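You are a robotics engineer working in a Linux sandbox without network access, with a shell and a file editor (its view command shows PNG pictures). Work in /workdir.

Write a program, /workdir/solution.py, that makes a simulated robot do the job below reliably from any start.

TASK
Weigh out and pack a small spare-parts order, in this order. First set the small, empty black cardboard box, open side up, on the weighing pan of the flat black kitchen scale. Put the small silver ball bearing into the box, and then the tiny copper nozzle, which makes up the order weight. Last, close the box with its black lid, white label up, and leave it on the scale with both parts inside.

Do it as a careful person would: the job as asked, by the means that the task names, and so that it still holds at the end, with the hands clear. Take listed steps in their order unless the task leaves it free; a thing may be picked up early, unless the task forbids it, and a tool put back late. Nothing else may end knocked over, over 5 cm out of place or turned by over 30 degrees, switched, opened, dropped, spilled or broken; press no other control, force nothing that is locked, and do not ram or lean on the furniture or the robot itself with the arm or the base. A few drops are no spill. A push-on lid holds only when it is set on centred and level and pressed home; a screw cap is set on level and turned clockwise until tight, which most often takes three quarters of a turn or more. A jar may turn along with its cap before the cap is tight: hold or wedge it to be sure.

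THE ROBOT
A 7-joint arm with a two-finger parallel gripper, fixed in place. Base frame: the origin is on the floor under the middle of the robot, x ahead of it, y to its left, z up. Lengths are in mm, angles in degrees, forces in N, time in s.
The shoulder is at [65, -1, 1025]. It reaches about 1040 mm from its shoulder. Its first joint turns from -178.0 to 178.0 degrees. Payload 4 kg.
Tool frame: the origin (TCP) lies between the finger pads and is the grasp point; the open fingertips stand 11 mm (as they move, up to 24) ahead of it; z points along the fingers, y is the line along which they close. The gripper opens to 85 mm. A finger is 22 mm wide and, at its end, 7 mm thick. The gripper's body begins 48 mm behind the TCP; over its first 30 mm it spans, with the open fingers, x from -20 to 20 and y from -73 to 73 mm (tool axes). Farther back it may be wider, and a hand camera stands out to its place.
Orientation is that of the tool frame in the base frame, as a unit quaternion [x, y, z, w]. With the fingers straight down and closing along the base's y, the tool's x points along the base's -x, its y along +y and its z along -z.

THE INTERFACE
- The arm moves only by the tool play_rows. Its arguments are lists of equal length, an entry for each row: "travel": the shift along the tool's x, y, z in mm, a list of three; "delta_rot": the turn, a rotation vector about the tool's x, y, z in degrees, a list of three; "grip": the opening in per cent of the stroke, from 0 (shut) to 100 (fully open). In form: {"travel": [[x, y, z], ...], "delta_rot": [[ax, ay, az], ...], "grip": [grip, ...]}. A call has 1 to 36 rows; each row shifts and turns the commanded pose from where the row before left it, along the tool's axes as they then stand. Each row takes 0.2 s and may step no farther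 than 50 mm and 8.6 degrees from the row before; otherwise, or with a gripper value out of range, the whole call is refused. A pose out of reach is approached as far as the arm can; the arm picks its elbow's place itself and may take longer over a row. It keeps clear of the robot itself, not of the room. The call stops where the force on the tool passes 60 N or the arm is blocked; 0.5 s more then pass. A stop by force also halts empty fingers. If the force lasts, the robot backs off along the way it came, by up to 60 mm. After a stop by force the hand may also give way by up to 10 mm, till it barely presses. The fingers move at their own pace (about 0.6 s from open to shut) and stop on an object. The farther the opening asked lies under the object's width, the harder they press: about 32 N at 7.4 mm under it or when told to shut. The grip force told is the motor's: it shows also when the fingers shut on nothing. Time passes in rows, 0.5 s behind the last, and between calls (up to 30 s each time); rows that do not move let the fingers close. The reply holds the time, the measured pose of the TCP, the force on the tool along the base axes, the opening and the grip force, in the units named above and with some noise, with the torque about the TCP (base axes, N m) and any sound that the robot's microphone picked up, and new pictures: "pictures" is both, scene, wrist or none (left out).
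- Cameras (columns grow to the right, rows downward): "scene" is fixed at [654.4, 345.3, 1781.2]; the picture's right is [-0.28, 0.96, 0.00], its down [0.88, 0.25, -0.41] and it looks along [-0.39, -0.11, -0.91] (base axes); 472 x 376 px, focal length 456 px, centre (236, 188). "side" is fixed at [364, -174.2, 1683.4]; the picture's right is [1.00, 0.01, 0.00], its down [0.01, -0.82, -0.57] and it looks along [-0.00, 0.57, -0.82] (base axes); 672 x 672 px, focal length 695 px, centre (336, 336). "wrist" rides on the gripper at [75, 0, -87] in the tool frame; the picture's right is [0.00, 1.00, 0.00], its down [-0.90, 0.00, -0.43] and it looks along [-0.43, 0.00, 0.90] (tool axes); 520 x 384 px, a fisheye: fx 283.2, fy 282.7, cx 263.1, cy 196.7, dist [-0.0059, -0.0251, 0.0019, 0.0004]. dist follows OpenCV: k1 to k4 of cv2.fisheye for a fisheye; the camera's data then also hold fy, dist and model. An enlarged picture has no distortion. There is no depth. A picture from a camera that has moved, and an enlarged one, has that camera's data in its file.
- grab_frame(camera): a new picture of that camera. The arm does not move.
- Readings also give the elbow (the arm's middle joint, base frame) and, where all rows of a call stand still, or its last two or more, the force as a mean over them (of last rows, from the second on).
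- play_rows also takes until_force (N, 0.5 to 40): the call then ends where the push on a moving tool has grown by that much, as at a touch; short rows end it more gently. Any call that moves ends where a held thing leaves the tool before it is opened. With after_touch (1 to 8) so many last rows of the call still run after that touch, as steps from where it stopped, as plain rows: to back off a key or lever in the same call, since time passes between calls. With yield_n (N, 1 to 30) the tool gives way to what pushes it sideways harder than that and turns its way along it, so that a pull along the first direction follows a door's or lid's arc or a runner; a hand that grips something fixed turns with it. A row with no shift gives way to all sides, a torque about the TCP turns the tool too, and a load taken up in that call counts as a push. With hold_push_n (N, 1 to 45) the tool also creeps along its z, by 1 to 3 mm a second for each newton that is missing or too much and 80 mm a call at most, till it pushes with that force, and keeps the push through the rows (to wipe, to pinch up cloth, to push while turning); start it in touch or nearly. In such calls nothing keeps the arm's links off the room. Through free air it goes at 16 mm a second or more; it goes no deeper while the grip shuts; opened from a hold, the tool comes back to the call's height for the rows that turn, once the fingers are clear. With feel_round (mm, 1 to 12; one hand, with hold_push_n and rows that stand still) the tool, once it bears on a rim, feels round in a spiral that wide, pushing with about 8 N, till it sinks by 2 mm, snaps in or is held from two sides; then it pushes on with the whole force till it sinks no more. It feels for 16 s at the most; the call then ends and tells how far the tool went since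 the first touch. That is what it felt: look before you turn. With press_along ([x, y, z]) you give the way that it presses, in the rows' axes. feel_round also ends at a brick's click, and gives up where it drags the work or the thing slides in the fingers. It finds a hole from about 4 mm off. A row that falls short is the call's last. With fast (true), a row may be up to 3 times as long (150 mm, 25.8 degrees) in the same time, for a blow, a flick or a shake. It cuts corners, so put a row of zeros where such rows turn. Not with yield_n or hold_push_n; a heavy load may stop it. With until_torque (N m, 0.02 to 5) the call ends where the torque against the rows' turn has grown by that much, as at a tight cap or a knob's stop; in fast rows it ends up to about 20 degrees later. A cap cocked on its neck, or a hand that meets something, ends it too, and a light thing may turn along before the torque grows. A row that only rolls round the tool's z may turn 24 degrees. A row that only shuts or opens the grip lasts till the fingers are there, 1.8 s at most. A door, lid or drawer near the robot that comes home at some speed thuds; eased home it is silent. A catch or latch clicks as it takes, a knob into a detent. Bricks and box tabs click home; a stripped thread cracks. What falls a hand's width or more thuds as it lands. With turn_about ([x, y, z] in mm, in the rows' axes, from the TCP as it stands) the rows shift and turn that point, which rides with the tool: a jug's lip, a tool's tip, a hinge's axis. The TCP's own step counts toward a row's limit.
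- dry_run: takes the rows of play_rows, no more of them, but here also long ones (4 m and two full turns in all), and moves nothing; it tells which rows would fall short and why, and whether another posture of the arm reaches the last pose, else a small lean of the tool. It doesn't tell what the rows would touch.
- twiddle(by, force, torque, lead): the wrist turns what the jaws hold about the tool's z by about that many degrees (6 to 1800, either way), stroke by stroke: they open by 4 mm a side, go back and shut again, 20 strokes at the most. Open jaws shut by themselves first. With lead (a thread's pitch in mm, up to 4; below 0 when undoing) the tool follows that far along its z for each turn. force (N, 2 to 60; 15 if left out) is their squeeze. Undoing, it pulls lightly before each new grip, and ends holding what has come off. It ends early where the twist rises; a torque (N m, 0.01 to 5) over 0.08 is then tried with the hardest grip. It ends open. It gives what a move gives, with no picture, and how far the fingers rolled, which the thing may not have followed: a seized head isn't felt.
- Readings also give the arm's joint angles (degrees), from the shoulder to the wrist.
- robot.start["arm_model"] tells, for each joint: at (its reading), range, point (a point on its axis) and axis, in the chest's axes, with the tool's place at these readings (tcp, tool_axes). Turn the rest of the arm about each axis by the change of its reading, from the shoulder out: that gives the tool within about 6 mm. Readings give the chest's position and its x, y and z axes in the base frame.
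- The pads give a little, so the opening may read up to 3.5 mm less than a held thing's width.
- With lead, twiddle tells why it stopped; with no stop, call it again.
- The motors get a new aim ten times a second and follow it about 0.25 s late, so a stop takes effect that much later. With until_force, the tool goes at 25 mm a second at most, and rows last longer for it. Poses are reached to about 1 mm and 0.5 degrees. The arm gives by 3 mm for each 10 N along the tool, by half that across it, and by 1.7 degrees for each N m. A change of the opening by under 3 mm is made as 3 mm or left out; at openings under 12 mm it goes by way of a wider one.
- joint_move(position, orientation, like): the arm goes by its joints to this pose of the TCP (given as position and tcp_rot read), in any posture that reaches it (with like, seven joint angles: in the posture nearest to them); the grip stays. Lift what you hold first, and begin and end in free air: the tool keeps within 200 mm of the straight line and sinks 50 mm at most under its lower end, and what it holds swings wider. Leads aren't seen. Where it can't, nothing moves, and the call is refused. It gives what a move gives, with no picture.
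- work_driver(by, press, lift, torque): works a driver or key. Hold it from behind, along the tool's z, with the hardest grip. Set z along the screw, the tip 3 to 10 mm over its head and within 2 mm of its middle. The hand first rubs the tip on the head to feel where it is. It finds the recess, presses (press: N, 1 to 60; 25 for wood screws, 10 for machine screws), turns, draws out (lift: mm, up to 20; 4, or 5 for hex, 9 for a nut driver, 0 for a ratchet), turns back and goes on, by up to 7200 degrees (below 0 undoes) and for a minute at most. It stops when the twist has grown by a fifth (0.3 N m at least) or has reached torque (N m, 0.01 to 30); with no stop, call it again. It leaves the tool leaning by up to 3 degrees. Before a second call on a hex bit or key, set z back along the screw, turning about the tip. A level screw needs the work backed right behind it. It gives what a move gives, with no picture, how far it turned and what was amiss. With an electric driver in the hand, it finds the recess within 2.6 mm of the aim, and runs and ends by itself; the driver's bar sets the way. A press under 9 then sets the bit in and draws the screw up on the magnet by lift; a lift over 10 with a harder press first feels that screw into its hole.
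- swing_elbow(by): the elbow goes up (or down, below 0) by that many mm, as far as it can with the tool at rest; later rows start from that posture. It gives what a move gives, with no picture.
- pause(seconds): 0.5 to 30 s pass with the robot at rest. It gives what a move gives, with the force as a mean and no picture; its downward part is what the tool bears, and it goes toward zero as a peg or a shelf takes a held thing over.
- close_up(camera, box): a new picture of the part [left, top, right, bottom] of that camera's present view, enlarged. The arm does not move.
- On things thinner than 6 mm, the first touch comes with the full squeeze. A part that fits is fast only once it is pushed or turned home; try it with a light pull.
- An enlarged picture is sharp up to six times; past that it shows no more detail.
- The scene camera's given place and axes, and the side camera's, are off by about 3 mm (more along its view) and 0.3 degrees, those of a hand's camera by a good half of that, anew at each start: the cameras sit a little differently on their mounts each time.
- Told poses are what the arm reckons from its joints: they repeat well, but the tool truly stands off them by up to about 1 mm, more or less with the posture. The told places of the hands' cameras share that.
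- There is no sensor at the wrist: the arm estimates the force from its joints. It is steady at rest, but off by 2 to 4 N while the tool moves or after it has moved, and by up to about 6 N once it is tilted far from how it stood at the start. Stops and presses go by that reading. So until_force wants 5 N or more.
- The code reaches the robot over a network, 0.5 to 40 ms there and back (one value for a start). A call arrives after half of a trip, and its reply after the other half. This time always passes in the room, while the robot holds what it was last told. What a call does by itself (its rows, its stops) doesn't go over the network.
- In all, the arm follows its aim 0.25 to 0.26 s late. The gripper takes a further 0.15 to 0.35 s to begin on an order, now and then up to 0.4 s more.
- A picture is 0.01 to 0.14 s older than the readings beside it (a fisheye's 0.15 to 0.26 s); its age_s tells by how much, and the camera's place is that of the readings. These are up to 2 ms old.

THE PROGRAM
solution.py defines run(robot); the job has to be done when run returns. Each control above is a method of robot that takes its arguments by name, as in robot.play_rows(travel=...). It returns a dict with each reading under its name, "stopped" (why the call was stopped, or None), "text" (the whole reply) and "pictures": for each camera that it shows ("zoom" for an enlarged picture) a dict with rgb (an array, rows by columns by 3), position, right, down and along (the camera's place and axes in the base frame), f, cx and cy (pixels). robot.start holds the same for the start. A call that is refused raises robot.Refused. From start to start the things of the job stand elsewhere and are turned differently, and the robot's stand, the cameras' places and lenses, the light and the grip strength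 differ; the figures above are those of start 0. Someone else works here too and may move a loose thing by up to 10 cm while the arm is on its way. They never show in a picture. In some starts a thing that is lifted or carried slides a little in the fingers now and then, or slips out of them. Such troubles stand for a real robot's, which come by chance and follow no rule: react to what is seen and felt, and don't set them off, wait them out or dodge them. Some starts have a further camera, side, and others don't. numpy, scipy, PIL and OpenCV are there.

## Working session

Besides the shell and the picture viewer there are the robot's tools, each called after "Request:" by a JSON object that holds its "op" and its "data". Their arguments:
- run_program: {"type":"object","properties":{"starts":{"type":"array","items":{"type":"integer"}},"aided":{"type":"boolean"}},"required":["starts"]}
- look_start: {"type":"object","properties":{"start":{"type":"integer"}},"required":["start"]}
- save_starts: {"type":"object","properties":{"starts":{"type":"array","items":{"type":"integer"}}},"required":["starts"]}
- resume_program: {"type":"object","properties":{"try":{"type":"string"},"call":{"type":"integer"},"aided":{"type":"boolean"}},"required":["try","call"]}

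Start 0 reads:
time_s: 0.0
position: [111.5, 359.3, 1171.4]
tcp_rot: [0.0, 1.0, 0.001, 0.0]
wrist_force: [0.0, 0.0, 0.0]
ft_torque: [0.0, 0.0, 0.0]
width: 85.1
gripper_force: 0.1
joint angles: [83.8, 6.8, 2.5, 76.2, -0.3, 96.8, 98.7]
elbow: [71.1, 49.2, 1442.9]
chest position: [0.0, -0.0, 1024.8]
chest axes: [[1.0, 0.0, 0.0], [0.0, 1.0, 0.0], [0.0, 0.0, 1.0]]
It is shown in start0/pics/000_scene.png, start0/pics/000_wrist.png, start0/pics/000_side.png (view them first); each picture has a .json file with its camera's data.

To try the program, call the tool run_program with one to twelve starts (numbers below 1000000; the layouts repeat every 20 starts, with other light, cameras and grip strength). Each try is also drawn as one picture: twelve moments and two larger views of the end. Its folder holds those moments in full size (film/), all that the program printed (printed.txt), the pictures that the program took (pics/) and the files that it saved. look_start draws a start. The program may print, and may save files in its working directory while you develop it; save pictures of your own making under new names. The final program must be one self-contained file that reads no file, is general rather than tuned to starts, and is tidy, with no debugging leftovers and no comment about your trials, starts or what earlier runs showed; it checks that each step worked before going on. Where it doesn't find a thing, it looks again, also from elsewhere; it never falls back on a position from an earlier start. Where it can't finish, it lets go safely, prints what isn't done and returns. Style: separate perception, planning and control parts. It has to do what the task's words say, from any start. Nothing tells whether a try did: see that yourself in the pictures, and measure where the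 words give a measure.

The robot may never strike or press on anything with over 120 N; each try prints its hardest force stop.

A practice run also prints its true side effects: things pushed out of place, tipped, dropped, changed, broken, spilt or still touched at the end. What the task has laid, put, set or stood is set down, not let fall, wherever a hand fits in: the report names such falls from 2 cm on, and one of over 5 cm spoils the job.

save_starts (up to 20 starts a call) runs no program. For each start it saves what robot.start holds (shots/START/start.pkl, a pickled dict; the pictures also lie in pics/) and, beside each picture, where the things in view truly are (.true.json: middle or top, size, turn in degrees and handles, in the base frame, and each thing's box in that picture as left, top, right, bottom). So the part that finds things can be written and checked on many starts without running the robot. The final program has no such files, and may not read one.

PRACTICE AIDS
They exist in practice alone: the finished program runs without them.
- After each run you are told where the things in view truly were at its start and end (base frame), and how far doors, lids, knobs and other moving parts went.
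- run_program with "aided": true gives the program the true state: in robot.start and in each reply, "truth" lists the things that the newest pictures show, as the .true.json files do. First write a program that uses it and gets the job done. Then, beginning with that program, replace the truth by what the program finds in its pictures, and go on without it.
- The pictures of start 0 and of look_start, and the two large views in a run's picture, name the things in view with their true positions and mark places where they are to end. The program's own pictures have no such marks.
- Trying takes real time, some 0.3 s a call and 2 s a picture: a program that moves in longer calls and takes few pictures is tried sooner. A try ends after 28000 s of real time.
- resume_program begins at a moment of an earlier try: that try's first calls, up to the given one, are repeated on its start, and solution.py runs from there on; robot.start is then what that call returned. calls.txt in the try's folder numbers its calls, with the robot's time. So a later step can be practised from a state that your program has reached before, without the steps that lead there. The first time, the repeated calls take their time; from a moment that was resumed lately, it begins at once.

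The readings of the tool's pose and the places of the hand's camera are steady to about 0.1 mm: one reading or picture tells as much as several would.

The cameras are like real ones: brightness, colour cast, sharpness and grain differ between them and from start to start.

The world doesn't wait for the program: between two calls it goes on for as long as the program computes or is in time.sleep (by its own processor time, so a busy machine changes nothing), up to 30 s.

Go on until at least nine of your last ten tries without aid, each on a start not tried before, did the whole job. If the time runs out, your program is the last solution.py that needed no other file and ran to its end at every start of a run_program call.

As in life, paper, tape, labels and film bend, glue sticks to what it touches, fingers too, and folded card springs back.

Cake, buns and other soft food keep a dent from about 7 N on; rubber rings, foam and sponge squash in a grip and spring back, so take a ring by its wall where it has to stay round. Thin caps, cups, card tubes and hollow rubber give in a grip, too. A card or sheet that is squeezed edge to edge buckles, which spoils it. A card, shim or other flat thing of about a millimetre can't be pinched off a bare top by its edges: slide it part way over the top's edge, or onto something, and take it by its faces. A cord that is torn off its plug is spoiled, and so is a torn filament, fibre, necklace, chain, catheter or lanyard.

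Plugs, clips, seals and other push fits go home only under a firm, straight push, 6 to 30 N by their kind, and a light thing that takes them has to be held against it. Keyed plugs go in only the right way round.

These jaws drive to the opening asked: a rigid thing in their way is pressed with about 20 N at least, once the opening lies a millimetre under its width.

```bash
cd /workdir; ls -laR . | head -50; for f in start0/pics/*.json; do echo $f; cat $f; echo; done; nproc; python3 -c "import cv2, numpy, scipy; print(cv2.__version__, numpy.__version__, scipy.__version__)"
```

```text
.:
total 16
drwxr-xr-x  4 agent agent 4096 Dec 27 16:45 .
drwxr-xr-x 22 root  root  4096 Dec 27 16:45 ..
drwxr-xr-x  2 agent agent 4096 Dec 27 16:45 pics
drwxr-xr-x  3 agent agent 4096 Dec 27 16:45 start0

./pics:
total 8
drwxr-xr-x 2 agent agent 4096 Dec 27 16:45 .
drwxr-xr-x 4 agent agent 4096 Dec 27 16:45 ..

./start0:
total 12
drwxr-xr-x 3 agent agent 4096 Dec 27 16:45 .
drwxr-xr-x 4 agent agent 4096 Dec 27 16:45 ..
drwxr-xr-x 2 agent agent 4096 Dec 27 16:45 pics

./start0/pics:
total 1144
drwxr-xr-x 2 agent agent   4096 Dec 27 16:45 .
drwxr-xr-x 3 agent agent   4096 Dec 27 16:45 ..
-rw-r--r-- 1 agent agent    195 Jan  1  1970 000_scene.json
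-rw-r--r-- 1 agent agent 272908 Jan  1  1970 000_scene.png
-rw-r--r-- 1 agent agent    193 Jan  1  1970 000_side.json
-rw-r--r-- 1 agent agent 639627 Jan  1  1970 000_side.png
-rw-r--r-- 1 agent agent    269 Jan  1  1970 000_wrist.json
-rw-r--r-- 1 agent agent 233191 Jan  1  1970 000_wrist.png
start0/pics/000_scene.json
{"position": [654.4, 345.3, 1781.2], "right": [-0.2758, 0.9612, 0.0], "down": [0.8764, 0.2514, -0.4108], "along": [-0.3949, -0.1133, -0.9117], "f": 455.6, "cx": 236.0, "cy": 188.0, "age_s": 0.06}
start0/pics/000_side.json
{"position": [364.0, -174.2, 1683.4], "right": [1.0, 0.0068, 0.0], "down": [0.0056, -0.8201, -0.5722], "along": [-0.0039, 0.5722, -0.8201], "f": 695.1, "cx": 336.0, "cy": 336.0, "age_s": 0.094}
start0/pics/000_wrist.json
{"position": [37.2, 359.9, 1258.2], "right": [0.0012, 1.0, 0.0024], "down": [0.9023, -0.0021, 0.4309], "along": [0.4309, 0.0016, -0.9023], "f": 283.2, "cx": 263.1, "cy": 196.7, "fy": 282.7, "dist": [-0.0059, -0.0251, 0.0019, 0.0004], "model": "fisheye", "age_s": 0.167}
2
4.12.0 2.3.5 1.16.1
```

View /workdir/start0/pics/000_scene.png

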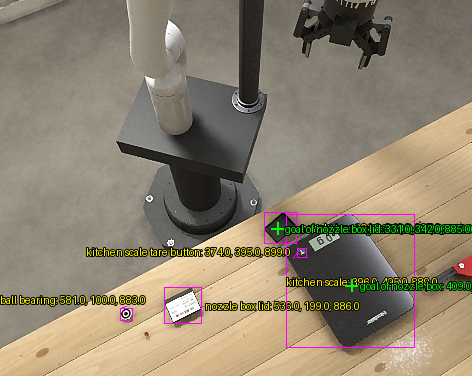

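View /workdir/start0/pics/000_wrist.png

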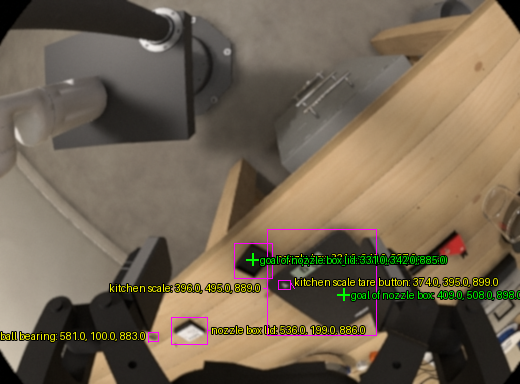

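View /workdir/start0/pics/000_side.png

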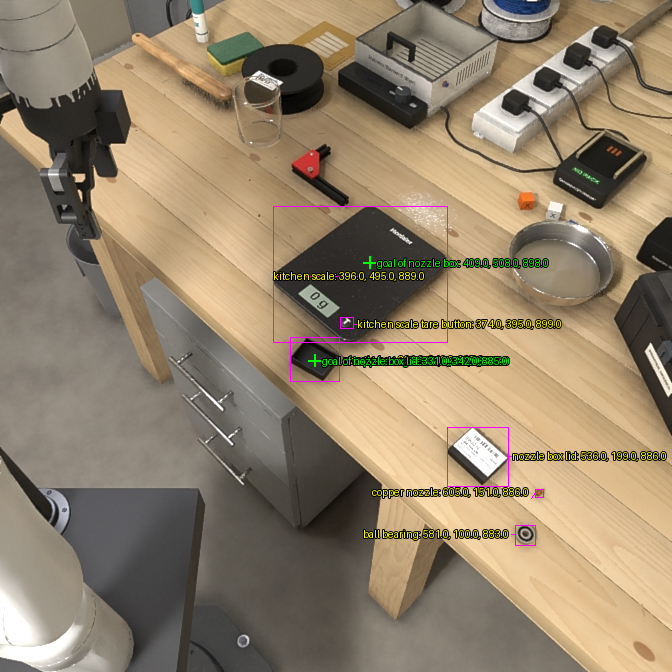

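Request:
{"op": "save_starts", "data": {"starts": [0,1,2,3,4,5,6,7,8,9,10,11,12,13,14,15,16,17,18,19]}}

```text
shots/0: start.pkl, pics/000_scene.true.json, pics/000_wrist.true.json, pics/000_side.true.json
shots/1: start.pkl, pics/000_scene.true.json, pics/000_wrist.true.json, pics/000_side.true.json
shots/2: start.pkl, pics/000_scene.true.json, pics/000_wrist.true.json, pics/000_side.true.json
shots/3: start.pkl, pics/000_scene.true.json, pics/000_wrist.true.json, pics/000_side.true.json
shots/4: start.pkl, pics/000_scene.true.json, pics/000_wrist.true.json, pics/000_side.true.json
shots/5: start.pkl, pics/000_scene.true.json, pics/000_wrist.true.json, pics/000_side.true.json
shots/6: start.pkl, pics/000_scene.true.json, pics/000_wrist.true.json, pics/000_side.true.json
shots/7: start.pkl, pics/000_scene.true.json, pics/000_wrist.true.json, pics/000_side.true.json
shots/8: start.pkl, pics/000_scene.true.json, pics/000_wrist.true.json, pics/000_side.true.json
shots/9: start.pkl, pics/000_scene.true.json, pics/000_wrist.true.json, pics/000_side.true.json
shots/10: start.pkl, pics/000_scene.true.json, pics/000_wrist.true.json, pics/000_side.true.json
shots/11: start.pkl, pics/000_scene.true.json, pics/000_wrist.true.json, pics/000_side.true.json
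shots/12: start.pkl, pics/000_scene.true.json, pics/000_wrist.true.json, pics/000_side.true.json
shots/13: start.pkl, pics/000_scene.true.json, pics/000_wrist.true.json, pics/000_side.true.json
shots/14: start.pkl, pics/000_scene.true.json, pics/000_wrist.true.json, pics/000_side.true.json
shots/15: start.pkl, pics/000_scene.true.json, pics/000_wrist.true.json, pics/000_side.true.json
shots/16: start.pkl, pics/000_scene.true.json, pics/000_wrist.true.json, pics/000_side.true.json
shots/17: start.pkl, pics/000_scene.true.json, pics/000_wrist.true.json, pics/000_side.true.json
shots/18: start.pkl, pics/000_scene.true.json, pics/000_wrist.true.json, pics/000_side.true.json
shots/19: start.pkl, pics/000_scene.true.json, pics/000_wrist.true.json, pics/000_side.true.json
```

```bash
cd /workdir; ls shots/0 shots/0/pics; cat shots/0/pics/000_side.true.json; echo; python3 -c "
import pickle
s=pickle.load(open('shots/0/start.pkl','rb'))
for k,v in s.items():
    if k=='pictures':
        for c,p in v.items(): print(c,{a:(b if a!='rgb' else b.shape) for a,b in p.items()})
    else: print(k,v)
"
```

```text
shots/0:
pics
start.pkl

shots/0/pics:
000_scene.json
000_scene.png
000_scene.true.json
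000_side.json
000_side.png
000_side.true.json
000_wrist.json
000_wrist.png
000_wrist.true.json
{"time_s": 0.0, "things": [{"name": "nozzle box", "centre": [331.0, 342.0, 887.0], "size": [54.0, 40.0, 15.0], "yaw": -33.0, "tilt": 0, "foot_top_z": [880.0, 895.0], "box": [290, 337, 339, 381]}, {"name": "kitchen scale pan", "top": [409.0, 508.0, 898.0], "size": [146.0, 140.0], "yaw": -45.0}, {"name": "ball bearing", "centre": [581.0, 100.0, 883.0], "size": [22.0, 22.0, 7.0], "yaw": -64.0, "tilt": 0, "foot_top_z": [880.0, 887.0], "box": [515, 525, 535, 545]}, {"name": "copper nozzle", "centre": [605.0, 151.0, 886.0], "size": [8.0, 7.0, 12.0], "yaw": -85.0, "tilt": 0, "foot_top_z": [880.0, 892.0], "box": [535, 489, 543, 497]}, {"name": "nozzle box lid", "centre": [536.0, 199.0, 886.0], "size": [59.0, 45.0, 13.0], "yaw": 132.0, "tilt": 0, "foot_top_z": [880.0, 893.0], "box": [447, 427, 508, 486]}, {"name": "kitchen scale tare button", "centre": [374.0, 395.0, 899.0], "handles": [[374.0, 395.0, 901.0]], "moves": "slides", "axis": [0.0, 0.0, -1.0], "now": -0.0, "shut_open": [0.0, 2.0], "box": [340, 317, 353, 328]}, {"name": "kitchen scale", "centre": [396.0, 495.0, 889.0], "size": [170.0, 220.0, 18.0], "yaw": -45.0, "tilt": 0, "foot_top_z": [880.0, 898.0], "box": [273, 206, 447, 342]}]}
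stopped None
text time_s: 0.0
position: [111.5, 359.3, 1171.4]
tcp_rot: [0.0, 1.0, 0.001, 0.0]
wrist_force: [0.0, 0.0, 0.0]
ft_torque: [0.0, 0.0, 0.0]
width: 85.1
gripper_force: 0.1
joint angles: [83.8, 6.8, 2.5, 76.2, -0.3, 96.8, 98.7]
elbow: [71.1, 49.2, 1442.9]
chest position: [0.0, -0.0, 1024.8]
chest axes: [[1.0, 0.0, 0.0], [0.0, 1.0, 0.0], [0.0, 0.0, 1.0]]
time_s 0.0
position [111.5, 359.3, 1171.4]
tcp_rot [0.0, 1.0, 0.001, 0.0]
wrist_force [0.0, 0.0, 0.0]
ft_torque [0.0, 0.0, 0.0]
width 85.1
gripper_force 0.1
joint angles [83.8, 6.8, 2.5, 76.2, -0.3, 96.8, 98.7]
elbow [71.1, 49.2, 1442.9]
chest position [0.0, -0.0, 1024.8]
chest axes [[1.0, 0.0, 0.0], [0.0, 1.0, 0.0], [0.0, 0.0, 1.0]]
scene {'position': array([ 654.4,  345.3, 1781.2]), 'right': array([-0.2758,  0.9612,  0.    ]), 'down': array([ 0.8764,  0.2514, -0.4108]), 'along': array([-0.3949, -0.1133, -0.9117]), 'f': 455.6, 'cx': 236.0, 'cy': 188.0, 'age_s': 0.06, 'rgb': (376, 472, 3)}
wrist {'position': array([  37.2,  359.9, 1258.2]), 'right': array([0.0012, 1.    , 0.0024]), 'down': array([ 0.9023, -0.0021,  0.4309]), 'along': array([ 0.4309,  0.0016, -0.9023]), 'f': 283.2, 'cx': 263.1, 'cy': 196.7, 'fy': 282.7, 'dist': array([-0.0059, -0.0251,  0.0019,  0.0004]), 'model': 'fisheye', 'age_s': 0.167, 'rgb': (384, 520, 3)}
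side {'position': array([ 364. , -174.2, 1683.4]), 'right': array([1.    , 0.0068, 0.    ]), 'down': array([ 0.0056, -0.8201, -0.5722]), 'along': array([-0.0039,  0.5722, -0.8201]), 'f': 695.1, 'cx': 336.0, 'cy': 336.0, 'age_s': 0.094, 'rgb': (672, 672, 3)}
arm_model {'at': [83.78, 6.8, 2.55, 76.24, -0.28, 96.84, 98.71], 'range': [[-175.0, 175.0], [-126.0, 126.0], [-175.0, 175.0], [2.0, 145.0], [-175.0, 175.0], [-117.0, 117.0], [-175.0, 175.0]], 'point': [[60.0, 0.0, -128.4], [65.3, -0.6, 0.0], [74.4, 23.5, 208.9], [70.8, 49.2, 417.8], [95.8, 254.7, 443.0], [111.6, 358.6, 455.9], [111.6, 359.0, 288.4]], 'axis': [[0.0, 0.0, 1.0], [-0.9941, 0.1084, 0.0], [-0.0128, -0.1176, -0.993], [-0.9883, 0.1522, -0.0053], [-0.1504, -0.9811, -0.1214], [-0.9884, 0.1516, -0.0005], [-0.0008, -0.0022, 1.0]], 'slides': [False, False, False, False, False, False, False], 'tcp': [111.7, 359.3, 146.4], 'tool_axes': [[-1.0, 0.0003, -0.0008], [0.0003, 1.0, 0.0022], [0.0008, 0.0022, -1.0]]}
```

```bash
cd /workdir; python3 -c "
import pickle,json
for i in range(20):
    s=pickle.load(open(f'shots/{i}/start.pkl','rb'))
    print('==',i,s['position'],s['tcp_rot'],s['chest position'],s['joint angles'],s['arm_model']['point'][1])
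    for c,p in s['pictures'].items(): print('  ',c,p['position'],p['along'],p['f'],p['rgb'].shape)
    T={}
    for c in s['pictures']:
        for t in json.load(open(f'shots/{i}/pics/000_{c}.true.json'))['things']:
            T.setdefault(t['name'],[t,[]])[1].append(c)
    for n,(t,cs) in sorted(T.items()):
        print('    ',n,t.get('centre',t.get('top')),t.get('size'),t.get('yaw'),t.get('tilt'),t.get('foot_top_z'),cs)
"
```

```text
== 0 [111.5, 359.3, 1171.4] [0.0, 1.0, 0.001, 0.0] [0.0, -0.0, 1024.8] [83.8, 6.8, 2.5, 76.2, -0.3, 96.8, 98.7] [65.3, -0.6, 0.0]
   scene [ 654.4  345.3 1781.2] [-0.3949 -0.1133 -0.9117] 455.6 (376, 472, 3)
   wrist [  37.2  359.9 1258.2] [ 0.4309  0.0016 -0.9023] 283.2 (384, 520, 3)
   side [ 364.  -174.2 1683.4] [-0.0039  0.5722 -0.8201] 695.1 (672, 672, 3)
     ball bearing [581.0, 100.0, 883.0] [22.0, 22.0, 7.0] -64.0 0 [880.0, 887.0] ['scene', 'wrist', 'side']
     copper nozzle [605.0, 151.0, 886.0] [8.0, 7.0, 12.0] -85.0 0 [880.0, 892.0] ['scene', 'wrist', 'side']
     kitchen scale [396.0, 495.0, 889.0] [170.0, 220.0, 18.0] -45.0 0 [880.0, 898.0] ['scene', 'wrist', 'side']
     kitchen scale pan [409.0, 508.0, 898.0] [146.0, 140.0] -45.0 None None ['scene', 'wrist', 'side']
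     kitchen scale tare button [374.0, 395.0, 899.0] None None None None ['scene', 'wrist', 'side']
     nozzle box [331.0, 342.0, 887.0] [54.0, 40.0, 15.0] -33.0 0 [880.0, 895.0] ['scene', 'wrist', 'side']
     nozzle box lid [536.0, 199.0, 886.0] [59.0, 45.0, 13.0] 132.0 0 [880.0, 893.0] ['scene', 'wrist', 'side']
== 1 [360.8, 106.3, 1141.6] [-0.001, 1.0, 0.001, 0.0] [-0.1, -0.1, 1024.8] [119.3, -19.0, 76.4, 89.9, 18.4, 94.4, 137.9] [64.7, 2.6, 0.0]
   scene [ 233.2  420.5 1762.7] [ 0.2081 -0.2705 -0.9399] 452.8 (376, 472, 3)
   wrist [ 285.5  107.  1228.9] [ 0.4302  0.0029 -0.9027] 283.2 (384, 520, 3)
   side [ 892.4  -10.4 1587.8] [-0.5888  0.2968 -0.7518] 796.1 (672, 672, 3)
     ball bearing [622.0, 144.0, 883.0] [22.0, 22.0, 7.0] -8.0 0 [880.0, 887.0] ['scene', 'wrist', 'side']
     copper nozzle [550.0, 231.0, 886.0] [8.0, 7.0, 12.0] -136.0 0 [880.0, 892.0] ['scene', 'wrist', 'side']
     kitchen scale [431.0, 460.0, 889.0] [170.0, 220.0, 18.0] -45.0 0 [880.0, 898.0] ['scene', 'wrist', 'side']
     kitchen scale pan [444.0, 473.0, 898.0] [146.0, 140.0] -45.0 None None ['scene', 'wrist', 'side']
     kitchen scale tare button [409.0, 360.0, 899.0] None None None None ['scene', 'wrist', 'side']
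     nozzle box [477.0, 169.0, 887.0] [54.0, 40.0, 15.0] -19.0 0 [880.0, 895.0] ['scene', 'wrist', 'side']
     nozzle box lid [369.0, 276.0, 886.0] [59.0, 45.0, 13.0] 32.0 0 [880.0, 893.0] ['scene', 'wrist', 'side']
== 2 [375.6, -31.1, 1125.1] [-0.001, 1.0, -0.001, 0.002] [-0.1, -0.2, 1024.9] [-119.8, -30.3, -70.2, 90.3, -28.8, 99.4, -132.6] [55.3, 2.7, 0.0]
   scene [-120.8  731.8 1271.8] [ 0.6473 -0.6843 -0.3357] 498.4 (376, 472, 3)
   wrist [ 300.7  -32.4 1211.8] [ 0.4335 -0.0012 -0.9012] 283.2 (384, 520, 3)
   side [ 967.7  481.2 1468. ] [-0.7122 -0.3199 -0.6248] 810.9 (672, 672, 3)
     ball bearing [605.0, 322.0, 883.0] [22.0, 22.0, 7.0] 165.0 0 [880.0, 887.0] ['scene', 'wrist', 'side']
     copper nozzle [245.0, 334.0, 886.0] [8.0, 7.0, 12.0] -156.0 0 [880.0, 892.0] ['scene', 'wrist', 'side']
     kitchen scale pan [409.0, 437.0, 898.0] [146.0, 140.0] -45.0 None None ['scene', 'wrist', 'side']
     kitchen scale tare button [374.0, 325.0, 899.0] None None None None ['scene', 'wrist', 'side']
     nozzle box [543.0, 83.0, 887.0] [54.0, 40.0, 15.0] -39.0 0 [880.0, 895.0] ['scene', 'wrist', 'side']
     nozzle box lid [409.0, 164.0, 886.0] [59.0, 45.0, 13.0] 74.0 0 [880.0, 893.0] ['scene', 'wrist', 'side']
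== 3 [332.1, 264.6, 1195.1] [0.0, 1.0, 0.0, 0.0] [-0.1, -0.0, 1024.9] [45.6, 9.8, 2.1, 68.2, -0.4, 102.0, 136.4] [63.8, -3.8, 0.0]
   scene [ 786.6  983.7 1161.4] [-0.449  -0.8726 -0.1923] 507.5 (376, 472, 3)
   wrist [ 258.2  265.  1282.1] [ 0.4294  0.0019 -0.9031] 283.2 (384, 520, 3)
   side [ 915.5  -92.  1425.9] [-0.6334  0.5276 -0.5661] 842.0 (672, 672, 3)
     ball bearing [515.0, 310.0, 883.0] [22.0, 22.0, 7.0] -47.0 0 [880.0, 887.0] ['scene', 'wrist', 'side']
     copper nozzle [558.0, 501.0, 886.0] [8.0, 7.0, 12.0] -29.0 0 [880.0, 892.0] ['scene', 'wrist', 'side']
     kitchen scale [431.0, 531.0, 889.0] [170.0, 220.0, 18.0] -45.0 0 [880.0, 898.0] ['scene', 'wrist', 'side']
     kitchen scale pan [444.0, 543.0, 898.0] [146.0, 140.0] -45.0 None None ['scene', 'wrist', 'side']
     kitchen scale tare button [409.0, 431.0, 899.0] None None None None ['scene', 'wrist', 'side']
     nozzle box [486.0, 372.0, 887.0] [54.0, 40.0, 15.0] 155.0 0 [880.0, 895.0] ['scene', 'wrist', 'side']
     nozzle box lid [616.0, 256.0, 886.0] [59.0, 45.0, 13.0] 81.0 0 [880.0, 893.0] ['scene', 'wrist', 'side']
== 4 [230.9, 297.3, 1177.8] [-0.001, 1.0, 0.001, 0.001] [0.1, 0.1, 1024.8] [64.8, 4.1, 5.5, 78.1, -0.4, 97.7, 120.6] [64.9, -2.3, 0.0]
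   scene [ 524.   466.  1781.6] [-0.11   -0.3185 -0.9415] 404.2 (376, 472, 3)
   wrist [ 156.9  296.8 1264.4] [ 4.311e-01  7.000e-04 -9.022e-01] 283.2 (384, 520, 3)
   side [ 936.2 -178.9 1501.7] [-0.6019  0.469  -0.6463] 764.4 (672, 672, 3)
     ball bearing [525.0, 359.0, 883.0] [22.0, 22.0, 7.0] 149.0 0 [880.0, 887.0] ['scene', 'wrist', 'side']
     copper nozzle [438.0, 284.0, 886.0] [8.0, 7.0, 12.0] 18.0 0 [880.0, 892.0] ['scene', 'wrist', 'side']
     kitchen scale [431.0, 460.0, 889.0] [170.0, 220.0, 18.0] -45.0 0 [880.0, 898.0] ['scene', 'wrist', 'side']
     kitchen scale pan [444.0, 473.0, 898.0] [146.0, 140.0] -45.0 None None ['scene', 'wrist', 'side']
     kitchen scale tare button [409.0, 360.0, 899.0] None None None None ['scene', 'wrist', 'side']
     nozzle box [641.0, 82.0, 887.0] [54.0, 40.0, 15.0] 173.0 0 [880.0, 895.0] ['scene', 'wrist', 'side']
     nozzle box lid [620.0, 352.0, 886.0] [59.0, 45.0, 13.0] -37.0 0 [880.0, 893.0] ['scene', 'wrist', 'side']
== 5 [210.0, 312.0, 1119.3] [0.0, 1.0, 0.0, 0.0] [-0.0, -0.1, 1024.7] [63.5, 4.4, -0.6, 88.4, 0.0, 87.2, 115.9] [64.8, -2.4, 0.0]
   scene [ 933.4 -158.6 1342. ] [-0.6932  0.5657 -0.4466] 504.3 (376, 472, 3)
   wrist [ 133.7  311.9 1206.1] [ 4.317e-01 -8.000e-04 -9.020e-01] 283.2 (384, 520, 3)
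   side [ 957.4  655.9 1416.9] [-0.6974 -0.434  -0.5703] 850.0 (672, 672, 3)
     ball bearing [404.0, 312.0, 883.0] [22.0, 22.0, 7.0] -51.0 0 [880.0, 887.0] ['scene', 'wrist', 'side']
     copper nozzle [556.0, 147.0, 886.0] [8.0, 7.0, 12.0] -97.0 0 [880.0, 892.0] ['scene', 'wrist', 'side']
     kitchen scale [396.0, 495.0, 889.0] [170.0, 220.0, 18.0] -45.0 0 [880.0, 898.0] ['scene', 'wrist', 'side']
     kitchen scale pan [409.0, 508.0, 898.0] [146.0, 140.0] -45.0 None None ['scene', 'wrist', 'side']
     kitchen scale tare button [374.0, 395.0, 899.0] None None None None ['scene', 'wrist', 'side']
     nozzle box [570.0, 445.0, 887.0] [54.0, 40.0, 15.0] 61.0 0 [880.0, 895.0] ['scene', 'wrist', 'side']
     nozzle box lid [477.0, 202.0, 886.0] [59.0, 45.0, 13.0] 71.0 0 [880.0, 893.0] ['scene', 'wrist', 'side']
== 6 [375.2, 30.5, 1199.2] [0.001, 1.0, 0.0, 0.001] [-0.0, 0.1, 1024.8] [115.1, -25.9, 70.4, 78.8, 25.7, 108.5, 142.0] [64.9, 2.3, 0.0]
   scene [ 189.   329.5 1828.7] [ 0.3491 -0.0601 -0.9352] 370.3 (376, 472, 3)
   wrist [ 301.    30.1 1286.1] [ 4.317e-01 -3.000e-04 -9.020e-01] 283.2 (384, 520, 3)
   side [1088.2  516.9 1527.8] [-0.7148 -0.3246 -0.6194] 685.4 (672, 672, 3)
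     ball bearing [761.0, 121.0, 883.0] [22.0, 22.0, 7.0] 15.0 0 [880.0, 887.0] ['scene', 'wrist', 'side']
     copper nozzle [636.0, 207.0, 886.0] [8.0, 7.0, 12.0] 133.0 0 [880.0, 892.0] ['scene', 'wrist', 'side']
     kitchen scale pan [409.0, 508.0, 898.0] [146.0, 140.0] -45.0 None None ['scene', 'wrist', 'side']
     nozzle box [554.0, 210.0, 887.0] [54.0, 40.0, 15.0] 22.0 0 [880.0, 895.0] ['scene', 'wrist', 'side']
     nozzle box lid [433.0, 359.0, 886.0] [59.0, 45.0, 13.0] 41.0 0 [880.0, 893.0] ['scene', 'wrist', 'side']
== 7 [372.7, -50.9, 1177.0] [0.0, 1.0, 0.0, 0.0] [-0.1, 0.0, 1024.9] [103.7, -31.9, 66.0, 83.3, 30.6, 108.2, 149.0] [65.2, 1.3, 0.0]
   scene [ 417.4   35.4 1822.9] [ 0.0578  0.3304 -0.9421] 432.9 (376, 472, 3)
   wrist [ 297.7  -49.8 1264. ] [ 4.309e-01 -2.000e-04 -9.024e-01] 283.2 (384, 520, 3)
   side [ 747.   765.5 1615.6] [-0.3432 -0.5912 -0.7299] 709.6 (672, 672, 3)
     ball bearing [684.0, 169.0, 883.0] [22.0, 22.0, 7.0] -69.0 0 [880.0, 887.0] ['scene', 'wrist', 'side']
     copper nozzle [624.0, 335.0, 886.0] [8.0, 7.0, 12.0] 78.0 0 [880.0, 892.0] ['scene', 'wrist', 'side']
     kitchen scale pan [444.0, 543.0, 898.0] [146.0, 140.0] -45.0 None None ['scene', 'wrist', 'side']
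     nozzle box [610.0, 458.0, 887.0] [54.0, 40.0, 15.0] 167.0 0 [880.0, 895.0] ['scene', 'wrist', 'side']
     nozzle box lid [402.0, 313.0, 886.0] [59.0, 45.0, 13.0] 7.0 0 [880.0, 893.0] ['scene', 'wrist', 'side']
== 8 [524.7, 141.4, 1108.9] [0.001, 1.0, 0.0, 0.001] [0.0, 0.0, 1024.7] [-5.6, 29.1, -42.0, 63.2, 19.1, 94.0, 148.7] [59.5, -5.4, 0.0]
   scene [ 454.7  365.2 1885.8] [-0.0429 -0.1879 -0.9813] 449.9 (376, 472, 3)
   wrist [ 449.6  140.6 1196. ] [ 0.4322 -0.0019 -0.9018] 283.2 (384, 520, 3)
   side [-168.1  453.  1633.7] [ 0.6691 -0.2794 -0.6887] 782.3 (672, 672, 3)
     ball bearing [542.0, 253.0, 883.0] [22.0, 22.0, 7.0] 99.0 0 [880.0, 887.0] ['scene', 'wrist', 'side']
     copper nozzle [569.0, 160.0, 886.0] [8.0, 7.0, 12.0] 166.0 0 [880.0, 892.0] ['scene', 'wrist', 'side']
     kitchen scale [361.0, 460.0, 889.0] [170.0, 220.0, 18.0] -45.0 0 [880.0, 898.0] ['scene', 'wrist', 'side']
     kitchen scale pan [373.0, 472.0, 898.0] [146.0, 140.0] -45.0 None None ['scene', 'wrist', 'side']
     kitchen scale tare button [339.0, 360.0, 899.0] None None None None ['scene', 'wrist', 'side']
     nozzle box [497.0, 91.0, 887.0] [54.0, 40.0, 15.0] -137.0 0 [880.0, 895.0] ['scene', 'wrist', 'side']
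     nozzle box lid [709.0, 127.0, 886.0] [59.0, 45.0, 13.0] 150.0 0 [880.0, 893.0] ['scene', 'wrist', 'side']
     spares case [803.0, 278.0, 924.0] [230.0, 134.0, 88.0] -80.0 0 [880.0, 968.0] ['scene', 'wrist', 'side']
     spares case latch [733.0, 266.0, 965.0] None None None None ['scene', 'wrist', 'side']
     spares case lid [805.0, 278.0, 977.0] None None None None ['scene', 'wrist', 'side']
     steel parts dish [651.0, 460.0, 901.0] [150.0, 146.0, 42.0] -45.0 0 [880.0, 922.0] ['scene', 'wrist', 'side']
== 9 [356.3, 120.9, 1134.0] [0.0, 1.0, -0.001, 0.0] [-0.0, 0.1, 1024.8] [15.5, 1.0, -6.6, 89.4, 0.2, 89.6, 157.9] [61.4, -5.2, 0.0]
   scene [ 757.8  299.2 1787.9] [-0.3648 -0.0849 -0.9272] 509.2 (376, 472, 3)
   wrist [ 282.1  120.5 1220.7] [ 0.4309  0.     -0.9024] 283.2 (384, 520, 3)
   side [ 514.3  816.8 1569.6] [-0.0959 -0.7005 -0.7072] 731.9 (672, 672, 3)
     ball bearing [702.0, 59.0, 883.0] [22.0, 22.0, 7.0] -5.0 0 [880.0, 887.0] ['scene', 'wrist', 'side']
     copper nozzle [430.0, 269.0, 886.0] [8.0, 7.0, 12.0] -13.0 0 [880.0, 892.0] ['scene', 'wrist', 'side']
     kitchen scale [431.0, 460.0, 889.0] [170.0, 220.0, 18.0] -45.0 0 [880.0, 898.0] ['scene', 'wrist', 'side']
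     kitchen scale pan [444.0, 473.0, 898.0] [146.0, 140.0] -45.0 None None ['scene', 'wrist', 'side']
     kitchen scale tare button [409.0, 360.0, 899.0] None None None None ['scene', 'wrist', 'side']
     nozzle box [579.0, 364.0, 887.0] [54.0, 40.0, 15.0] -157.0 0 [880.0, 895.0] ['scene', 'wrist', 'side']
     nozzle box lid [631.0, 82.0, 886.0] [59.0, 45.0, 13.0] -124.0 0 [880.0, 893.0] ['scene', 'wrist', 'side']
== 10 [82.8, 366.8, 1173.6] [0.0, 1.0, 0.001, 0.0] [-0.1, -0.1, 1024.8] [88.1, 7.5, 2.3, 75.0, -0.3, 97.4, 94.2] [65.4, -0.2, 0.0]
   scene [1085.9  294.5 1360.6] [-0.8901 -0.0307 -0.4548] 509.4 (376, 472, 3)
   wrist [   7.1  366.9 1260.6] [ 0.4299  0.0027 -0.9029] 283.2 (384, 520, 3)
   side [ 374.1  805.8 1632.1] [-0.0772 -0.6337 -0.7698] 725.6 (672, 672, 3)
     ball bearing [574.0, 137.0, 883.0] [22.0, 22.0, 7.0] 143.0 0 [880.0, 887.0] ['scene', 'wrist', 'side']
     copper nozzle [578.0, 279.0, 886.0] [8.0, 7.0, 12.0] -49.0 0 [880.0, 892.0] ['scene', 'wrist', 'side']
     kitchen scale [396.0, 495.0, 889.0] [170.0, 220.0, 18.0] -45.0 0 [880.0, 898.0] ['scene', 'wrist', 'side']
     kitchen scale pan [409.0, 508.0, 898.0] [146.0, 140.0] -45.0 None None ['scene', 'wrist', 'side']
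     kitchen scale tare button [374.0, 395.0, 899.0] None None None None ['scene', 'wrist', 'side']
     nozzle box [424.0, 234.0, 887.0] [54.0, 40.0, 15.0] 158.0 0 [880.0, 895.0] ['scene', 'wrist', 'side']
     nozzle box lid [346.0, 332.0, 886.0] [59.0, 45.0, 13.0] 144.0 0 [880.0, 893.0] ['scene', 'wrist', 'side']
== 11 [156.9, 341.8, 1106.9] [0.0, 1.0, 0.0, 0.0] [-0.1, -0.1, 1024.8] [73.9, 5.8, -0.1, 89.2, 0.0, 85.1, 106.0] [65.2, -1.5, 0.0]
   scene [  69.8 1001.3 1194.9] [ 0.4675 -0.8464 -0.255 ] 498.0 (376, 472, 3)
   wrist [  81.9  340.9 1194.1] [ 4.295e-01 -1.000e-04 -9.031e-01] 283.2 (384, 520, 3)
   side [ 406.9 -121.5 1659.2] [ 0.0216  0.617  -0.7867] 721.5 (672, 672, 3)
     ball bearing [647.0, 316.0, 883.0] [22.0, 22.0, 7.0] 146.0 0 [880.0, 887.0] ['scene', 'wrist', 'side']
     copper nozzle [239.0, 475.0, 886.0] [8.0, 7.0, 12.0] -58.0 0 [880.0, 892.0] ['scene', 'wrist', 'side']
     kitchen scale [396.0, 566.0, 889.0] [170.0, 220.0, 18.0] -45.0 0 [880.0, 898.0] ['scene', 'wrist', 'side']
     kitchen scale pan [408.0, 579.0, 898.0] [146.0, 140.0] -45.0 None None ['scene', 'wrist', 'side']
     kitchen scale tare button [374.0, 466.0, 899.0] None None None None ['scene', 'wrist', 'side']
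     nozzle box [586.0, 282.0, 887.0] [54.0, 40.0, 15.0] -180.0 0 [880.0, 895.0] ['scene', 'wrist', 'side']
     nozzle box lid [635.0, 211.0, 886.0] [59.0, 45.0, 13.0] -151.0 0 [880.0, 893.0] ['scene', 'wrist', 'side']
== 12 [413.2, 233.0, 1126.1] [-0.002, 1.0, -0.001, 0.0] [-0.1, -0.0, 1025.0] [22.4, 15.9, -15.4, 73.7, 4.2, 91.0, 143.0] [62.0, -5.0, 0.0]
   scene [ 553.4  233.1 1859.6] [-0.1068  0.0555 -0.9927] 398.5 (376, 472, 3)
   wrist [ 338.7  233.6 1213.6] [ 4.307e-01  9.000e-04 -9.025e-01] 283.2 (384, 520, 3)
   side [ 194.5  759.8 1671.1] [ 0.2407 -0.5465 -0.8022] 704.7 (672, 672, 3)
     ball bearing [751.0, 255.0, 883.0] [22.0, 22.0, 7.0] 48.0 0 [880.0, 887.0] ['scene', 'wrist', 'side']
     copper nozzle [542.0, 156.0, 886.0] [8.0, 7.0, 12.0] 94.0 0 [880.0, 892.0] ['scene', 'wrist', 'side']
     kitchen scale [431.0, 531.0, 889.0] [170.0, 220.0, 18.0] -45.0 0 [880.0, 898.0] ['scene', 'wrist', 'side']
     kitchen scale pan [444.0, 543.0, 898.0] [146.0, 140.0] -45.0 None None ['scene', 'wrist', 'side']
     kitchen scale tare button [409.0, 431.0, 899.0] None None None None ['scene', 'wrist', 'side']
     nozzle box [365.0, 367.0, 887.0] [54.0, 40.0, 15.0] -94.0 0 [880.0, 895.0] ['scene', 'wrist', 'side']
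     nozzle box lid [532.0, 224.0, 886.0] [59.0, 45.0, 13.0] 47.0 0 [880.0, 893.0] ['scene', 'wrist', 'side']
     spares case latch [803.0, 337.0, 965.0] None None None None ['scene', 'wrist', 'side']
== 13 [213.6, 309.3, 1148.9] [-0.002, 1.0, 0.0, 0.0] [0.0, 0.0, 1024.6] [61.5, 4.3, -2.1, 83.2, 0.2, 92.5, 116.6] [64.7, -2.6, 0.0]
   scene [ 421.4   69.1 1772.4] [ 0.0742  0.3212 -0.9441] 461.3 (376, 472, 3)
   wrist [ 137.2  309.6 1235.6] [ 4.308e-01  7.000e-04 -9.024e-01] 283.2 (384, 520, 3)
   side [ 868.2  592.3 1652.7] [-0.4583 -0.3862 -0.8005] 834.7 (672, 672, 3)
     ball bearing [687.0, 289.0, 883.0] [22.0, 22.0, 7.0] -55.0 0 [880.0, 887.0] ['scene', 'wrist', 'side']
     copper nozzle [489.0, 350.0, 886.0] [8.0, 7.0, 12.0] -72.0 0 [880.0, 892.0] ['scene', 'wrist', 'side']
     kitchen scale [466.0, 495.0, 889.0] [170.0, 220.0, 18.0] -45.0 0 [880.0, 898.0] ['scene', 'wrist', 'side']
     kitchen scale pan [479.0, 508.0, 898.0] [146.0, 140.0] -45.0 None None ['scene', 'wrist', 'side']
     kitchen scale tare button [445.0, 395.0, 899.0] None None None None ['scene', 'wrist', 'side']
     nozzle box [579.0, 362.0, 887.0] [54.0, 40.0, 15.0] -46.0 0 [880.0, 895.0] ['scene', 'wrist', 'side']
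     nozzle box lid [698.0, 195.0, 886.0] [59.0, 45.0, 13.0] 123.0 0 [880.0, 893.0] ['scene', 'wrist', 'side']
== 14 [177.2, 331.4, 1113.1] [0.001, 1.0, -0.001, 0.0] [0.0, -0.1, 1024.9] [69.7, 5.2, -0.7, 88.7, 0.1, 86.2, 109.5] [65.0, -1.9, 0.0]
   scene [ 531.6  126.  1865. ] [-0.1112  0.1418 -0.9836] 380.2 (376, 472, 3)
   wrist [ 101.1  332.  1199.8] [ 0.4306 -0.0029 -0.9026] 283.2 (384, 520, 3)
   side [ 819.5  764.3 1618.3] [-0.3879 -0.5464 -0.7423] 718.6 (672, 672, 3)
     ball bearing [527.0, 212.0, 883.0] [22.0, 22.0, 7.0] 37.0 0 [880.0, 887.0] ['scene', 'wrist', 'side']
     copper nozzle [496.0, 275.0, 886.0] [8.0, 7.0, 12.0] 168.0 0 [880.0, 892.0] ['scene', 'wrist', 'side']
     frame corner screw [317.0, 702.0, 902.0] None None None None ['scene', 'wrist', 'side']
     kitchen scale [396.0, 495.0, 889.0] [170.0, 220.0, 18.0] -45.0 0 [880.0, 898.0] ['scene', 'wrist', 'side']
     kitchen scale pan [409.0, 508.0, 898.0] [146.0, 140.0] -45.0 None None ['scene', 'wrist', 'side']
     kitchen scale tare button [374.0, 395.0, 899.0] None None None None ['scene', 'wrist', 'side']
     nozzle box [548.0, 572.0, 887.0] [54.0, 40.0, 15.0] 87.0 0 [880.0, 895.0] ['scene', 'wrist', 'side']
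     nozzle box lid [641.0, 42.0, 886.0] [59.0, 45.0, 13.0] -68.0 0 [880.0, 893.0] ['scene', 'wrist', 'side']
== 15 [279.2, 252.1, 1126.8] [-0.001, 1.0, 0.0, 0.0] [0.0, 0.3, 1024.9] [48.6, 2.7, -0.1, 88.9, 0.0, 88.4, 131.3] [64.0, -3.6, 0.0]
   scene [1004.3  -64.  1188.2] [-0.8277  0.5087 -0.2367] 496.0 (376, 472, 3)
   wrist [ 203.9  252.7 1214. ] [ 0.4308  0.0015 -0.9024] 283.2 (384, 520, 3)
   side [  54.9  644.3 1608.8] [ 0.4463 -0.4423 -0.7779] 817.4 (672, 672, 3)
     ball bearing [568.0, 437.0, 883.0] [22.0, 22.0, 7.0] 65.0 0 [880.0, 887.0] ['scene', 'wrist', 'side']
     copper nozzle [576.0, 298.0, 886.0] [8.0, 7.0, 12.0] -69.0 0 [880.0, 892.0] ['scene', 'wrist', 'side']
     kitchen scale [396.0, 495.0, 889.0] [170.0, 220.0, 18.0] -45.0 0 [880.0, 898.0] ['scene', 'wrist', 'side']
     kitchen scale pan [409.0, 508.0, 898.0] [146.0, 140.0] -45.0 None None ['scene', 'wrist', 'side']
     kitchen scale tare button [374.0, 395.0, 899.0] None None None None ['scene', 'wrist', 'side']
     nozzle box [441.0, 320.0, 887.0] [54.0, 40.0, 15.0] -54.0 0 [880.0, 895.0] ['scene', 'wrist', 'side']
     nozzle box lid [558.0, 241.0, 886.0] [59.0, 45.0, 13.0] 68.0 0 [880.0, 893.0] ['scene', 'wrist', 'side']
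== 16 [252.3, 279.2, 1205.7] [0.0, 1.0, 0.0, 0.0] [-0.1, -0.1, 1024.8] [55.0, 4.4, -0.2, 72.5, 0.0, 103.0, 124.8] [64.4, -3.1, 0.0]
   scene [ 937.8  -71.2 1424.8] [-0.7115  0.4603 -0.531 ] 516.5 (376, 472, 3)
   wrist [ 177.6  280.4 1292.4] [ 4.311e-01  5.000e-04 -9.023e-01] 283.2 (384, 520, 3)
   side [-245.6  600.7 1424.8] [ 0.732  -0.4601 -0.5024] 765.1 (672, 672, 3)
     ball bearing [597.0, 339.0, 883.0] [22.0, 22.0, 7.0] -130.0 0 [880.0, 887.0] ['scene', 'wrist', 'side']
     copper nozzle [503.0, 146.0, 886.0] [8.0, 7.0, 12.0] 160.0 0 [880.0, 892.0] ['scene', 'wrist', 'side']
     kitchen scale [361.0, 460.0, 889.0] [170.0, 220.0, 18.0] -45.0 0 [880.0, 898.0] ['scene', 'wrist', 'side']
     kitchen scale pan [373.0, 472.0, 898.0] [146.0, 140.0] -45.0 None None ['scene', 'wrist', 'side']
     kitchen scale tare button [339.0, 360.0, 899.0] None None None None ['scene', 'wrist', 'side']
     nozzle box [553.0, 392.0, 887.0] [54.0, 40.0, 15.0] 161.0 0 [880.0, 895.0] ['scene', 'wrist', 'side']
     nozzle box lid [264.0, 320.0, 886.0] [59.0, 45.0, 13.0] 1.0 0 [880.0, 893.0] ['scene', 'wrist', 'side']
== 17 [376.7, 9.2, 1135.9] [0.0, 1.0, 0.002, 0.0] [0.1, -0.2, 1024.6] [109.6, -29.9, 69.2, 91.3, 28.1, 99.0, 141.4] [65.1, 1.8, 0.0]
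   scene [1109.2   40.4 1276.6] [-0.8845  0.2952 -0.3612] 498.8 (376, 472, 3)
   wrist [ 300.8    9.4 1222.6] [ 0.4311  0.0028 -0.9024] 283.2 (384, 520, 3)
   side [ 815.5  705.4 1575.7] [-0.4616 -0.4987 -0.7336] 796.8 (672, 672, 3)
     ball bearing [467.0, 376.0, 883.0] [22.0, 22.0, 7.0] 96.0 0 [880.0, 887.0] ['scene', 'wrist', 'side']
     copper nozzle [623.0, 227.0, 886.0] [8.0, 7.0, 12.0] -137.0 0 [880.0, 892.0] ['scene', 'wrist', 'side']
     kitchen scale pan [444.0, 543.0, 898.0] [146.0, 140.0] -45.0 None None ['scene', 'wrist', 'side']
     nozzle box [533.0, 393.0, 887.0] [54.0, 40.0, 15.0] -21.0 0 [880.0, 895.0] ['scene', 'wrist', 'side']
     nozzle box lid [598.0, 180.0, 886.0] [59.0, 45.0, 13.0] 40.0 0 [880.0, 893.0] ['scene', 'wrist', 'side']
== 18 [382.5, 268.6, 1173.1] [0.0, 1.0, 0.0, 0.0] [0.0, -0.0, 1024.9] [37.9, 15.1, -2.5, 65.4, 0.7, 99.4, 139.8] [63.3, -4.2, 0.0]
   scene [ 941.4 -303.1 1226.7] [-0.6534  0.7028 -0.2814] 508.9 (376, 472, 3)
   wrist [ 306.8  269.7 1260. ] [ 4.296e-01 -1.000e-04 -9.030e-01] 283.2 (384, 520, 3)
   side [1153.9  323.5 1441.3] [-0.8393 -0.0118 -0.5435] 661.8 (672, 672, 3)
     ball bearing [644.0, 395.0, 883.0] [22.0, 22.0, 7.0] 56.0 0 [880.0, 887.0] ['scene', 'wrist', 'side']
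     copper nozzle [595.0, 207.0, 886.0] [8.0, 7.0, 12.0] 66.0 0 [880.0, 892.0] ['scene', 'wrist', 'side']
     kitchen scale [396.0, 495.0, 889.0] [170.0, 220.0, 18.0] -45.0 0 [880.0, 898.0] ['scene', 'wrist', 'side']
     kitchen scale pan [409.0, 508.0, 898.0] [146.0, 140.0] -45.0 None None ['scene', 'wrist', 'side']
     kitchen scale tare button [374.0, 395.0, 899.0] None None None None ['scene', 'wrist', 'side']
     nozzle box [569.0, 561.0, 887.0] [54.0, 40.0, 15.0] -65.0 0 [880.0, 895.0] ['scene', 'wrist', 'side']
     nozzle box lid [588.0, 120.0, 886.0] [59.0, 45.0, 13.0] -46.0 0 [880.0, 893.0] ['scene', 'wrist', 'side']
     spares case latch [768.0, 301.0, 965.0] None None None None ['scene', 'wrist', 'side']
== 19 [365.3, -89.5, 1189.3] [0.001, 1.0, 0.0, 0.0] [-0.1, -0.1, 1024.7] [1.9, 0.7, 19.0, 79.6, -0.2, 99.7, -163.0] [60.2, -5.4, 0.0]
   scene [ 671.9 -512.2 1237.4] [-0.3134  0.9094 -0.2735] 516.5 (376, 472, 3)
   wrist [ 289.3  -89.3 1276.1] [ 4.300e-01  7.000e-04 -9.029e-01] 283.2 (384, 520, 3)
   side [ 812.9  591.  1636.6] [-0.4557 -0.4635 -0.7599] 730.5 (672, 672, 3)
     ball bearing [661.0, 111.0, 883.0] [22.0, 22.0, 7.0] 81.0 0 [880.0, 887.0] ['scene', 'wrist', 'side']
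     copper nozzle [577.0, 122.0, 886.0] [8.0, 7.0, 12.0] -52.0 0 [880.0, 892.0] ['scene', 'wrist', 'side']
     kitchen scale pan [444.0, 472.0, 898.0] [146.0, 140.0] -45.0 None None ['scene', 'wrist', 'side']
     nozzle box [599.0, 322.0, 887.0] [54.0, 40.0, 15.0] 25.0 0 [880.0, 895.0] ['scene', 'wrist', 'side']
     nozzle box lid [445.0, 189.0, 886.0] [59.0, 45.0, 13.0] -38.0 0 [880.0, 893.0] ['scene', 'wrist', 'side']
```

```bash
cd /workdir; mkdir -p v; python3 -c "
import pickle,json,cv2,numpy as np
for g in range(5):
    ims=[]
    for i in range(g*4,g*4+4):
        s=pickle.load(open(f'shots/{i}/start.pkl','rb'))
        a=s['pictures']['side']['rgb']
        ims.append(cv2.resize(a,(672,672)))
    m=np.vstack([np.hstack(ims[:2]),np.hstack(ims[2:])])
    cv2.imwrite(f'v/side{g}.png',m[:,:,::-1])
ims=[]
for i in range(20):
    s=pickle.load(open(f'shots/{i}/start.pkl','rb'))
    ims.append(cv2.resize(s['pictures']['scene']['rgb'],(472,376)))
for g in range(2):
    k=ims[g*10:g*10+10]+[np.zeros_like(ims[0])]*2
    m=np.vstack([np.hstack(k[r*3:r*3+3]) for r in range(4)])
    cv2.imwrite(f'v/scene{g}.png',m[:,:,::-1])
"
```

```text
(no output)
```

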